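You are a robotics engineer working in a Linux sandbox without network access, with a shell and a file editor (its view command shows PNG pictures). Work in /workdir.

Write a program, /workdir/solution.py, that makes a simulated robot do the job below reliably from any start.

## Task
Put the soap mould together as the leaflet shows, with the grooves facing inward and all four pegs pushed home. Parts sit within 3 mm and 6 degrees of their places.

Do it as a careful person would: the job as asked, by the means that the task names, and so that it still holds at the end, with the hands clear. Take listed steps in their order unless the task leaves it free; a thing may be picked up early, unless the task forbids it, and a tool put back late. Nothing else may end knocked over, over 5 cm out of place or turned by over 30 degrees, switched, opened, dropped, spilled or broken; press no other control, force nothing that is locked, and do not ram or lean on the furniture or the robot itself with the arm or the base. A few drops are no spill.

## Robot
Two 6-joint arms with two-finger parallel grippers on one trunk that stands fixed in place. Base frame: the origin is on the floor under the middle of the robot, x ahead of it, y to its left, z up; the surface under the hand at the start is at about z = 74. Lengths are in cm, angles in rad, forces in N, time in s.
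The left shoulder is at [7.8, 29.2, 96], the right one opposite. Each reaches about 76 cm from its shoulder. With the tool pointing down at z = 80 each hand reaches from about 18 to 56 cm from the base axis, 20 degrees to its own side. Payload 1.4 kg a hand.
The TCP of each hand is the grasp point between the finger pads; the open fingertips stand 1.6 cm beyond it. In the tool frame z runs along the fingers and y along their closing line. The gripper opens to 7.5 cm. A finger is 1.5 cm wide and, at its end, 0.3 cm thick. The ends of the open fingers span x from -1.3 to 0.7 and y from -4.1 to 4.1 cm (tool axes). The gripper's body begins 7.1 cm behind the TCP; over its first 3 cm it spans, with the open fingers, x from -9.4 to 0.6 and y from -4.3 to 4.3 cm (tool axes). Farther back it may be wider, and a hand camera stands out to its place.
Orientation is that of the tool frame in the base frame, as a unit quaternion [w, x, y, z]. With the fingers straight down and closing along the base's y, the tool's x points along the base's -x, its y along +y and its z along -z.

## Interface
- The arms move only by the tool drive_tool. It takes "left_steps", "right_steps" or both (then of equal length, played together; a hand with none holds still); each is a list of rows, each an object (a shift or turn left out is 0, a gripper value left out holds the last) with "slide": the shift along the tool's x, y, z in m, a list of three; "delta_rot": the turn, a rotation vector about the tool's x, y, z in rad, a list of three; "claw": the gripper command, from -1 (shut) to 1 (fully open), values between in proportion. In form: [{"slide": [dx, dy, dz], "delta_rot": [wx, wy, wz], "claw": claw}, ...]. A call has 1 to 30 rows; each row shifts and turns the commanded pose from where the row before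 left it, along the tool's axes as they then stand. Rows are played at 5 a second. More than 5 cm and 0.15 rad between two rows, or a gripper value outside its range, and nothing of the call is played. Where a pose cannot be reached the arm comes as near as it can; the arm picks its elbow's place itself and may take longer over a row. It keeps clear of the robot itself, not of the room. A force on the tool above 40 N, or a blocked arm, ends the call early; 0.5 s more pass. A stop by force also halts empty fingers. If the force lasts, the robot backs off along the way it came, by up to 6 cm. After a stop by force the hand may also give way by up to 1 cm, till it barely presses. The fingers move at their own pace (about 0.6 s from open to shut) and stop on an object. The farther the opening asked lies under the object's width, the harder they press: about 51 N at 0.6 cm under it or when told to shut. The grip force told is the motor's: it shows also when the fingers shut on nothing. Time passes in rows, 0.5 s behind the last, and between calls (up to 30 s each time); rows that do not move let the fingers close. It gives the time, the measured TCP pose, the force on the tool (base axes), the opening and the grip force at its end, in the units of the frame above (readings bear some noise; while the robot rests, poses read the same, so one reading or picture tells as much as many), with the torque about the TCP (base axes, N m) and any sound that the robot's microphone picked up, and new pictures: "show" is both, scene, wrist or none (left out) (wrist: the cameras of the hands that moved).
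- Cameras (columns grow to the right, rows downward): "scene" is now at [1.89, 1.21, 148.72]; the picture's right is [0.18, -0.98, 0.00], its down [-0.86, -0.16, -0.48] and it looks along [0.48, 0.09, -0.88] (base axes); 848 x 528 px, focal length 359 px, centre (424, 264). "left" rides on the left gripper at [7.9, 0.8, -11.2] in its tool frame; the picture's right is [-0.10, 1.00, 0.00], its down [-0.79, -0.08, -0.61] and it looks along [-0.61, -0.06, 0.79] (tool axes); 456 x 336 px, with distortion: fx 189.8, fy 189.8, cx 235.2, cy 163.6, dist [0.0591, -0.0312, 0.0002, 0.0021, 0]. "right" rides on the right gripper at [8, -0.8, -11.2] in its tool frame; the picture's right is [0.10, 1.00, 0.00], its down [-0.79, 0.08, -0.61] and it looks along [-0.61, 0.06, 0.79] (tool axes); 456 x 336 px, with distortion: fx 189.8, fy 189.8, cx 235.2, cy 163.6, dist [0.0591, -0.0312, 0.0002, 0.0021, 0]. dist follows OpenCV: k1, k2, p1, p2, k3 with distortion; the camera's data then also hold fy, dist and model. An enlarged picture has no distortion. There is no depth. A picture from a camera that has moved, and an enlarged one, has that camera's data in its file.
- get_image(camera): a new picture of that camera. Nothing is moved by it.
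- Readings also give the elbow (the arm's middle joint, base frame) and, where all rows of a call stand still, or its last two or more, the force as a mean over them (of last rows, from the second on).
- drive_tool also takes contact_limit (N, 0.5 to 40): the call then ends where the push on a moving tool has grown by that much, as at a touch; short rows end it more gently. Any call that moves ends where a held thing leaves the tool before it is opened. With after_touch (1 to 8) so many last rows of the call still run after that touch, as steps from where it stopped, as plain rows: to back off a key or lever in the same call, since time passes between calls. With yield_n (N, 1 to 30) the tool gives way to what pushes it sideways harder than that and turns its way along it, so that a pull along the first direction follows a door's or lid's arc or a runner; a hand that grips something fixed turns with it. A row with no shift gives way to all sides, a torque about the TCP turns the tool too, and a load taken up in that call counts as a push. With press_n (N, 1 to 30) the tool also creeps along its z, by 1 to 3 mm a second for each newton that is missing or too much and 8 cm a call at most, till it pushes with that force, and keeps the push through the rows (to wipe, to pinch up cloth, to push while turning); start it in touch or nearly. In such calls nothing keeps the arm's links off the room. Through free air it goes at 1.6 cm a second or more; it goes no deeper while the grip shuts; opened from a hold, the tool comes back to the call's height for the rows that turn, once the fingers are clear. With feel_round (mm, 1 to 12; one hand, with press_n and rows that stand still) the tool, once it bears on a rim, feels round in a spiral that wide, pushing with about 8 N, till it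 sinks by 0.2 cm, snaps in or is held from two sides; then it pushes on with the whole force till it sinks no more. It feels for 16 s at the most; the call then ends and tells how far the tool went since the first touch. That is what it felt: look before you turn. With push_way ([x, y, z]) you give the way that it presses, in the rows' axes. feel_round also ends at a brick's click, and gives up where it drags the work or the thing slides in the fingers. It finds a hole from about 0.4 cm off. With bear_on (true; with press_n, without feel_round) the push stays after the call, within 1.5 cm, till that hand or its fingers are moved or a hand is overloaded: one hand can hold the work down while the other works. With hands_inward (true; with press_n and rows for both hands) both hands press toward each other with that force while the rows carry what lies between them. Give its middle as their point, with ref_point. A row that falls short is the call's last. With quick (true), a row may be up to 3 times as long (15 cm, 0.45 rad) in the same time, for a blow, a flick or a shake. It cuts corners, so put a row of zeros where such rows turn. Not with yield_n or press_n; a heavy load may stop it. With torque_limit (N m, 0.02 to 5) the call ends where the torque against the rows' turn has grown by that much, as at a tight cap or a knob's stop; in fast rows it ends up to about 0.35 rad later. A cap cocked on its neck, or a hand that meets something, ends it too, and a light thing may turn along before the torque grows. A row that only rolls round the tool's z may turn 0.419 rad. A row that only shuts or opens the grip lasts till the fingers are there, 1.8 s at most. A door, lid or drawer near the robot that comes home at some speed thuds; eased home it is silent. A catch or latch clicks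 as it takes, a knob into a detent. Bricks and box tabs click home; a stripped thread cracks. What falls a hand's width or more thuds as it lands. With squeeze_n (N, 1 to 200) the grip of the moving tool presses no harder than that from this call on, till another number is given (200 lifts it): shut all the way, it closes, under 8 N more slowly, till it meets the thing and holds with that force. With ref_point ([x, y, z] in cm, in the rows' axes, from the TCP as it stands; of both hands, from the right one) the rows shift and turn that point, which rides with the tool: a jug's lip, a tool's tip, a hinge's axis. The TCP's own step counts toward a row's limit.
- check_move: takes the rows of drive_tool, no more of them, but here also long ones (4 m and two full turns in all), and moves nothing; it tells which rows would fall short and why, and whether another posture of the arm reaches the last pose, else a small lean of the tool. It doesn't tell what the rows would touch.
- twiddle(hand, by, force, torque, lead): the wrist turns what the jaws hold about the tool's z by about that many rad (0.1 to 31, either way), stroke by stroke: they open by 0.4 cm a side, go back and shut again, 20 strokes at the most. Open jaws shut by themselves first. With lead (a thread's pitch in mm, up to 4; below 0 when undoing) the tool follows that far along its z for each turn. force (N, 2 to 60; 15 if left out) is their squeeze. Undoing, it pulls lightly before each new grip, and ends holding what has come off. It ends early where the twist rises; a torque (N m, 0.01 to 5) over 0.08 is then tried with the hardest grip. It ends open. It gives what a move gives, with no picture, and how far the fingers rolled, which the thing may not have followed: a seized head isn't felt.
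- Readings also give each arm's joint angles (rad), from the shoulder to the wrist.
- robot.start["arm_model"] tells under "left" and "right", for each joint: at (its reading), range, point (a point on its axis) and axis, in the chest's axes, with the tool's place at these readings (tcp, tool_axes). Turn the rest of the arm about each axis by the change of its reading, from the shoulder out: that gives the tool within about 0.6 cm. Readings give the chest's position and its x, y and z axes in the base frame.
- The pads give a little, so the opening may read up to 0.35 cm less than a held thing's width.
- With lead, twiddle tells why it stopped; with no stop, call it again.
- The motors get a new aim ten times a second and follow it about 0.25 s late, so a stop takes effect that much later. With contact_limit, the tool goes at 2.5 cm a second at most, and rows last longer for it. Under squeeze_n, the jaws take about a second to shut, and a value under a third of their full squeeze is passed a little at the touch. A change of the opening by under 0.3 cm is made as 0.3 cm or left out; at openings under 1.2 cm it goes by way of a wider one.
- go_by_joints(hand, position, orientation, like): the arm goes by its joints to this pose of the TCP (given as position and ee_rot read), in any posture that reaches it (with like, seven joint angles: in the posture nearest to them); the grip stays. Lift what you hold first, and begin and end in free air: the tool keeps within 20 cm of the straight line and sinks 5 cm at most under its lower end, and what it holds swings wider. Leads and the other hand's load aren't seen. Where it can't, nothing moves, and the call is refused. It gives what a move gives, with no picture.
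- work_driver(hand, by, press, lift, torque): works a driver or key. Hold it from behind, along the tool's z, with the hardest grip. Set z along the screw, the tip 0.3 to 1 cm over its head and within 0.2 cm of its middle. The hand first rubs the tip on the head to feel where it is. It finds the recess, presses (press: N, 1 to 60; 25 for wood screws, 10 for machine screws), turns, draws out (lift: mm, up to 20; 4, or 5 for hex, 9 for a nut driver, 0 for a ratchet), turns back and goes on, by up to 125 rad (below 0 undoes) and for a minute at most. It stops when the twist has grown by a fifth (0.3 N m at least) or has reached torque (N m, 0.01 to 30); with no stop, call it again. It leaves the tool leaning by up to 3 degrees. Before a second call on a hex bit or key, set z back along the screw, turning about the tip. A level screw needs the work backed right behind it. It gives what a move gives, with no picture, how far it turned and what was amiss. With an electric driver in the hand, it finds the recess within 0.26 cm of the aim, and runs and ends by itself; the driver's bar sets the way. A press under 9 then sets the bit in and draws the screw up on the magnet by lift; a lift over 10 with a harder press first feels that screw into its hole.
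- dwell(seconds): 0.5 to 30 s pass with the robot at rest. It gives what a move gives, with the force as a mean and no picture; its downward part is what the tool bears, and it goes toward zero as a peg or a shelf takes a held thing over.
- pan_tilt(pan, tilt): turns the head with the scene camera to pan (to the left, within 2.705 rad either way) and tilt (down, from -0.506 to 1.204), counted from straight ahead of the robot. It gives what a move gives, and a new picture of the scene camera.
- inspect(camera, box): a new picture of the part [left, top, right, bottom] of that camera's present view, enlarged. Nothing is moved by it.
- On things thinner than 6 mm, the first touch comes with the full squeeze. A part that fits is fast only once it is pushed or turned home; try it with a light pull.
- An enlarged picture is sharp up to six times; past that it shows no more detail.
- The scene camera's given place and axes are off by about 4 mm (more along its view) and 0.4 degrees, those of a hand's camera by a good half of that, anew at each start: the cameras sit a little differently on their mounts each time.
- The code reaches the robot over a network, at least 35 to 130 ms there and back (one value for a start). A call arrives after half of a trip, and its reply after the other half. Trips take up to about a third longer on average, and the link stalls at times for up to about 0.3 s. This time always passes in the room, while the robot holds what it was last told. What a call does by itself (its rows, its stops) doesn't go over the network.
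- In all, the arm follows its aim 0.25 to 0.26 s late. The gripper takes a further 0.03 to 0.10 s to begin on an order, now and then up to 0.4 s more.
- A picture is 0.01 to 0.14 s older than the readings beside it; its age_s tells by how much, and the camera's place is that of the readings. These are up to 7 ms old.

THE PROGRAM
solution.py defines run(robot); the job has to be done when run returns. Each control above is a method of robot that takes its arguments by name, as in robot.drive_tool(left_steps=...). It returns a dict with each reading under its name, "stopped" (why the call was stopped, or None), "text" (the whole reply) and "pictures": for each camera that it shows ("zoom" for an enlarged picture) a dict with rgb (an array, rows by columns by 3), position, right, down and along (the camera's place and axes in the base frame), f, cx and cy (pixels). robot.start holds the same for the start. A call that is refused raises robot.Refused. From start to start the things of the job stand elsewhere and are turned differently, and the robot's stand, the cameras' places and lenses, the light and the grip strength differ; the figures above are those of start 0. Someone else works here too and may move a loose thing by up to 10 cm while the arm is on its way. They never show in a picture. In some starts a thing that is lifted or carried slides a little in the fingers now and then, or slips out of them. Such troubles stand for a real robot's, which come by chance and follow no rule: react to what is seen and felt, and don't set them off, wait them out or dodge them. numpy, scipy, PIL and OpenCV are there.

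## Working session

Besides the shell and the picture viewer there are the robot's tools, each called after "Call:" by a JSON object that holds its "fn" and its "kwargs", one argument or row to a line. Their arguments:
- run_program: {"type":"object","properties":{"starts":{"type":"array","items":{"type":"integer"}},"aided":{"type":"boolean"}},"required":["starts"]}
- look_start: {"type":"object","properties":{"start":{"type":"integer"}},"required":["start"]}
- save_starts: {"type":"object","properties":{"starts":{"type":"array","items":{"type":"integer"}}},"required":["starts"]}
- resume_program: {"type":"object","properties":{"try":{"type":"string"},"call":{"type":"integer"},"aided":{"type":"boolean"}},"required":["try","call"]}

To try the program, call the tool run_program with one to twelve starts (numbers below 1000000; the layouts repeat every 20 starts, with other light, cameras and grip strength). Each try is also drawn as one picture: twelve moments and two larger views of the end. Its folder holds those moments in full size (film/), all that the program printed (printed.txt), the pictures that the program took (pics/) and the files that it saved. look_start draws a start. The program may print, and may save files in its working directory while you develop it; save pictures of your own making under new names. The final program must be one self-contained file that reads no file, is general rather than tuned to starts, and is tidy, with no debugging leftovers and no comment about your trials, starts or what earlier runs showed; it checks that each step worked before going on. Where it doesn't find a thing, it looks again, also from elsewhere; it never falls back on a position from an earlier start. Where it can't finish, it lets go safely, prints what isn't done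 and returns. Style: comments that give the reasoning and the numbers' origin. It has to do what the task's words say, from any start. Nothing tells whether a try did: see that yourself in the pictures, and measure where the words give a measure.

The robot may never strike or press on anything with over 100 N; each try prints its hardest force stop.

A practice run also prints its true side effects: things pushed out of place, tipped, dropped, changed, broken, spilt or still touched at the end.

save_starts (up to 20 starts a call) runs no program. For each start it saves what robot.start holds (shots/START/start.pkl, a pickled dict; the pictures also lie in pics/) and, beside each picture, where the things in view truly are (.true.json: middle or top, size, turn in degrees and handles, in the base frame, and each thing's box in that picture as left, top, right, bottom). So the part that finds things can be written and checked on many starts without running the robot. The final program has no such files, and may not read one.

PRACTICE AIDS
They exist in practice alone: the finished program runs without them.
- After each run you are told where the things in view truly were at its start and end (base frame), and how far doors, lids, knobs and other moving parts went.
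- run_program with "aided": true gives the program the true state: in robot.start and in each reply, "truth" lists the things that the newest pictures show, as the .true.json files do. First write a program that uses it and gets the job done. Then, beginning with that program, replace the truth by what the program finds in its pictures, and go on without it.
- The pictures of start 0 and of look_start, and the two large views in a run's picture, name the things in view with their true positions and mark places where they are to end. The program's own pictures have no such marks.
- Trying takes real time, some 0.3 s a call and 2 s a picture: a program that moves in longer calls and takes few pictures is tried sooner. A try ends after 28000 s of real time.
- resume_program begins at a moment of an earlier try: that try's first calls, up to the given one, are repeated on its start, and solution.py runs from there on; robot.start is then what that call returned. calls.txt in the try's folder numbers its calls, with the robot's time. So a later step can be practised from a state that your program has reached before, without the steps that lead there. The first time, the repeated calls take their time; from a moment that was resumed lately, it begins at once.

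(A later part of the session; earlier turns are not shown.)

View /workdir/tmp/ends_057c.png

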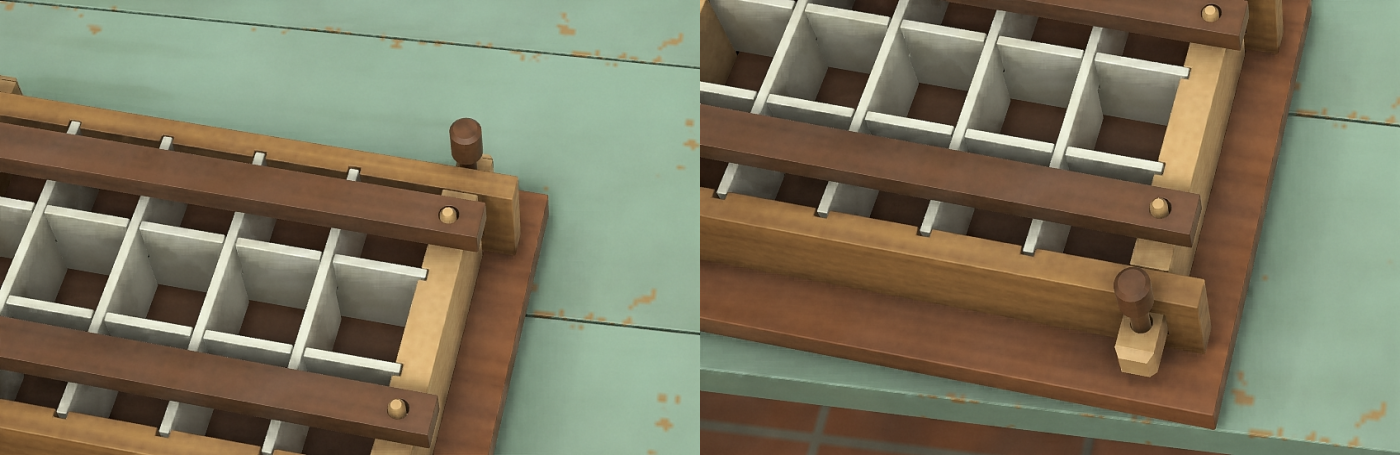

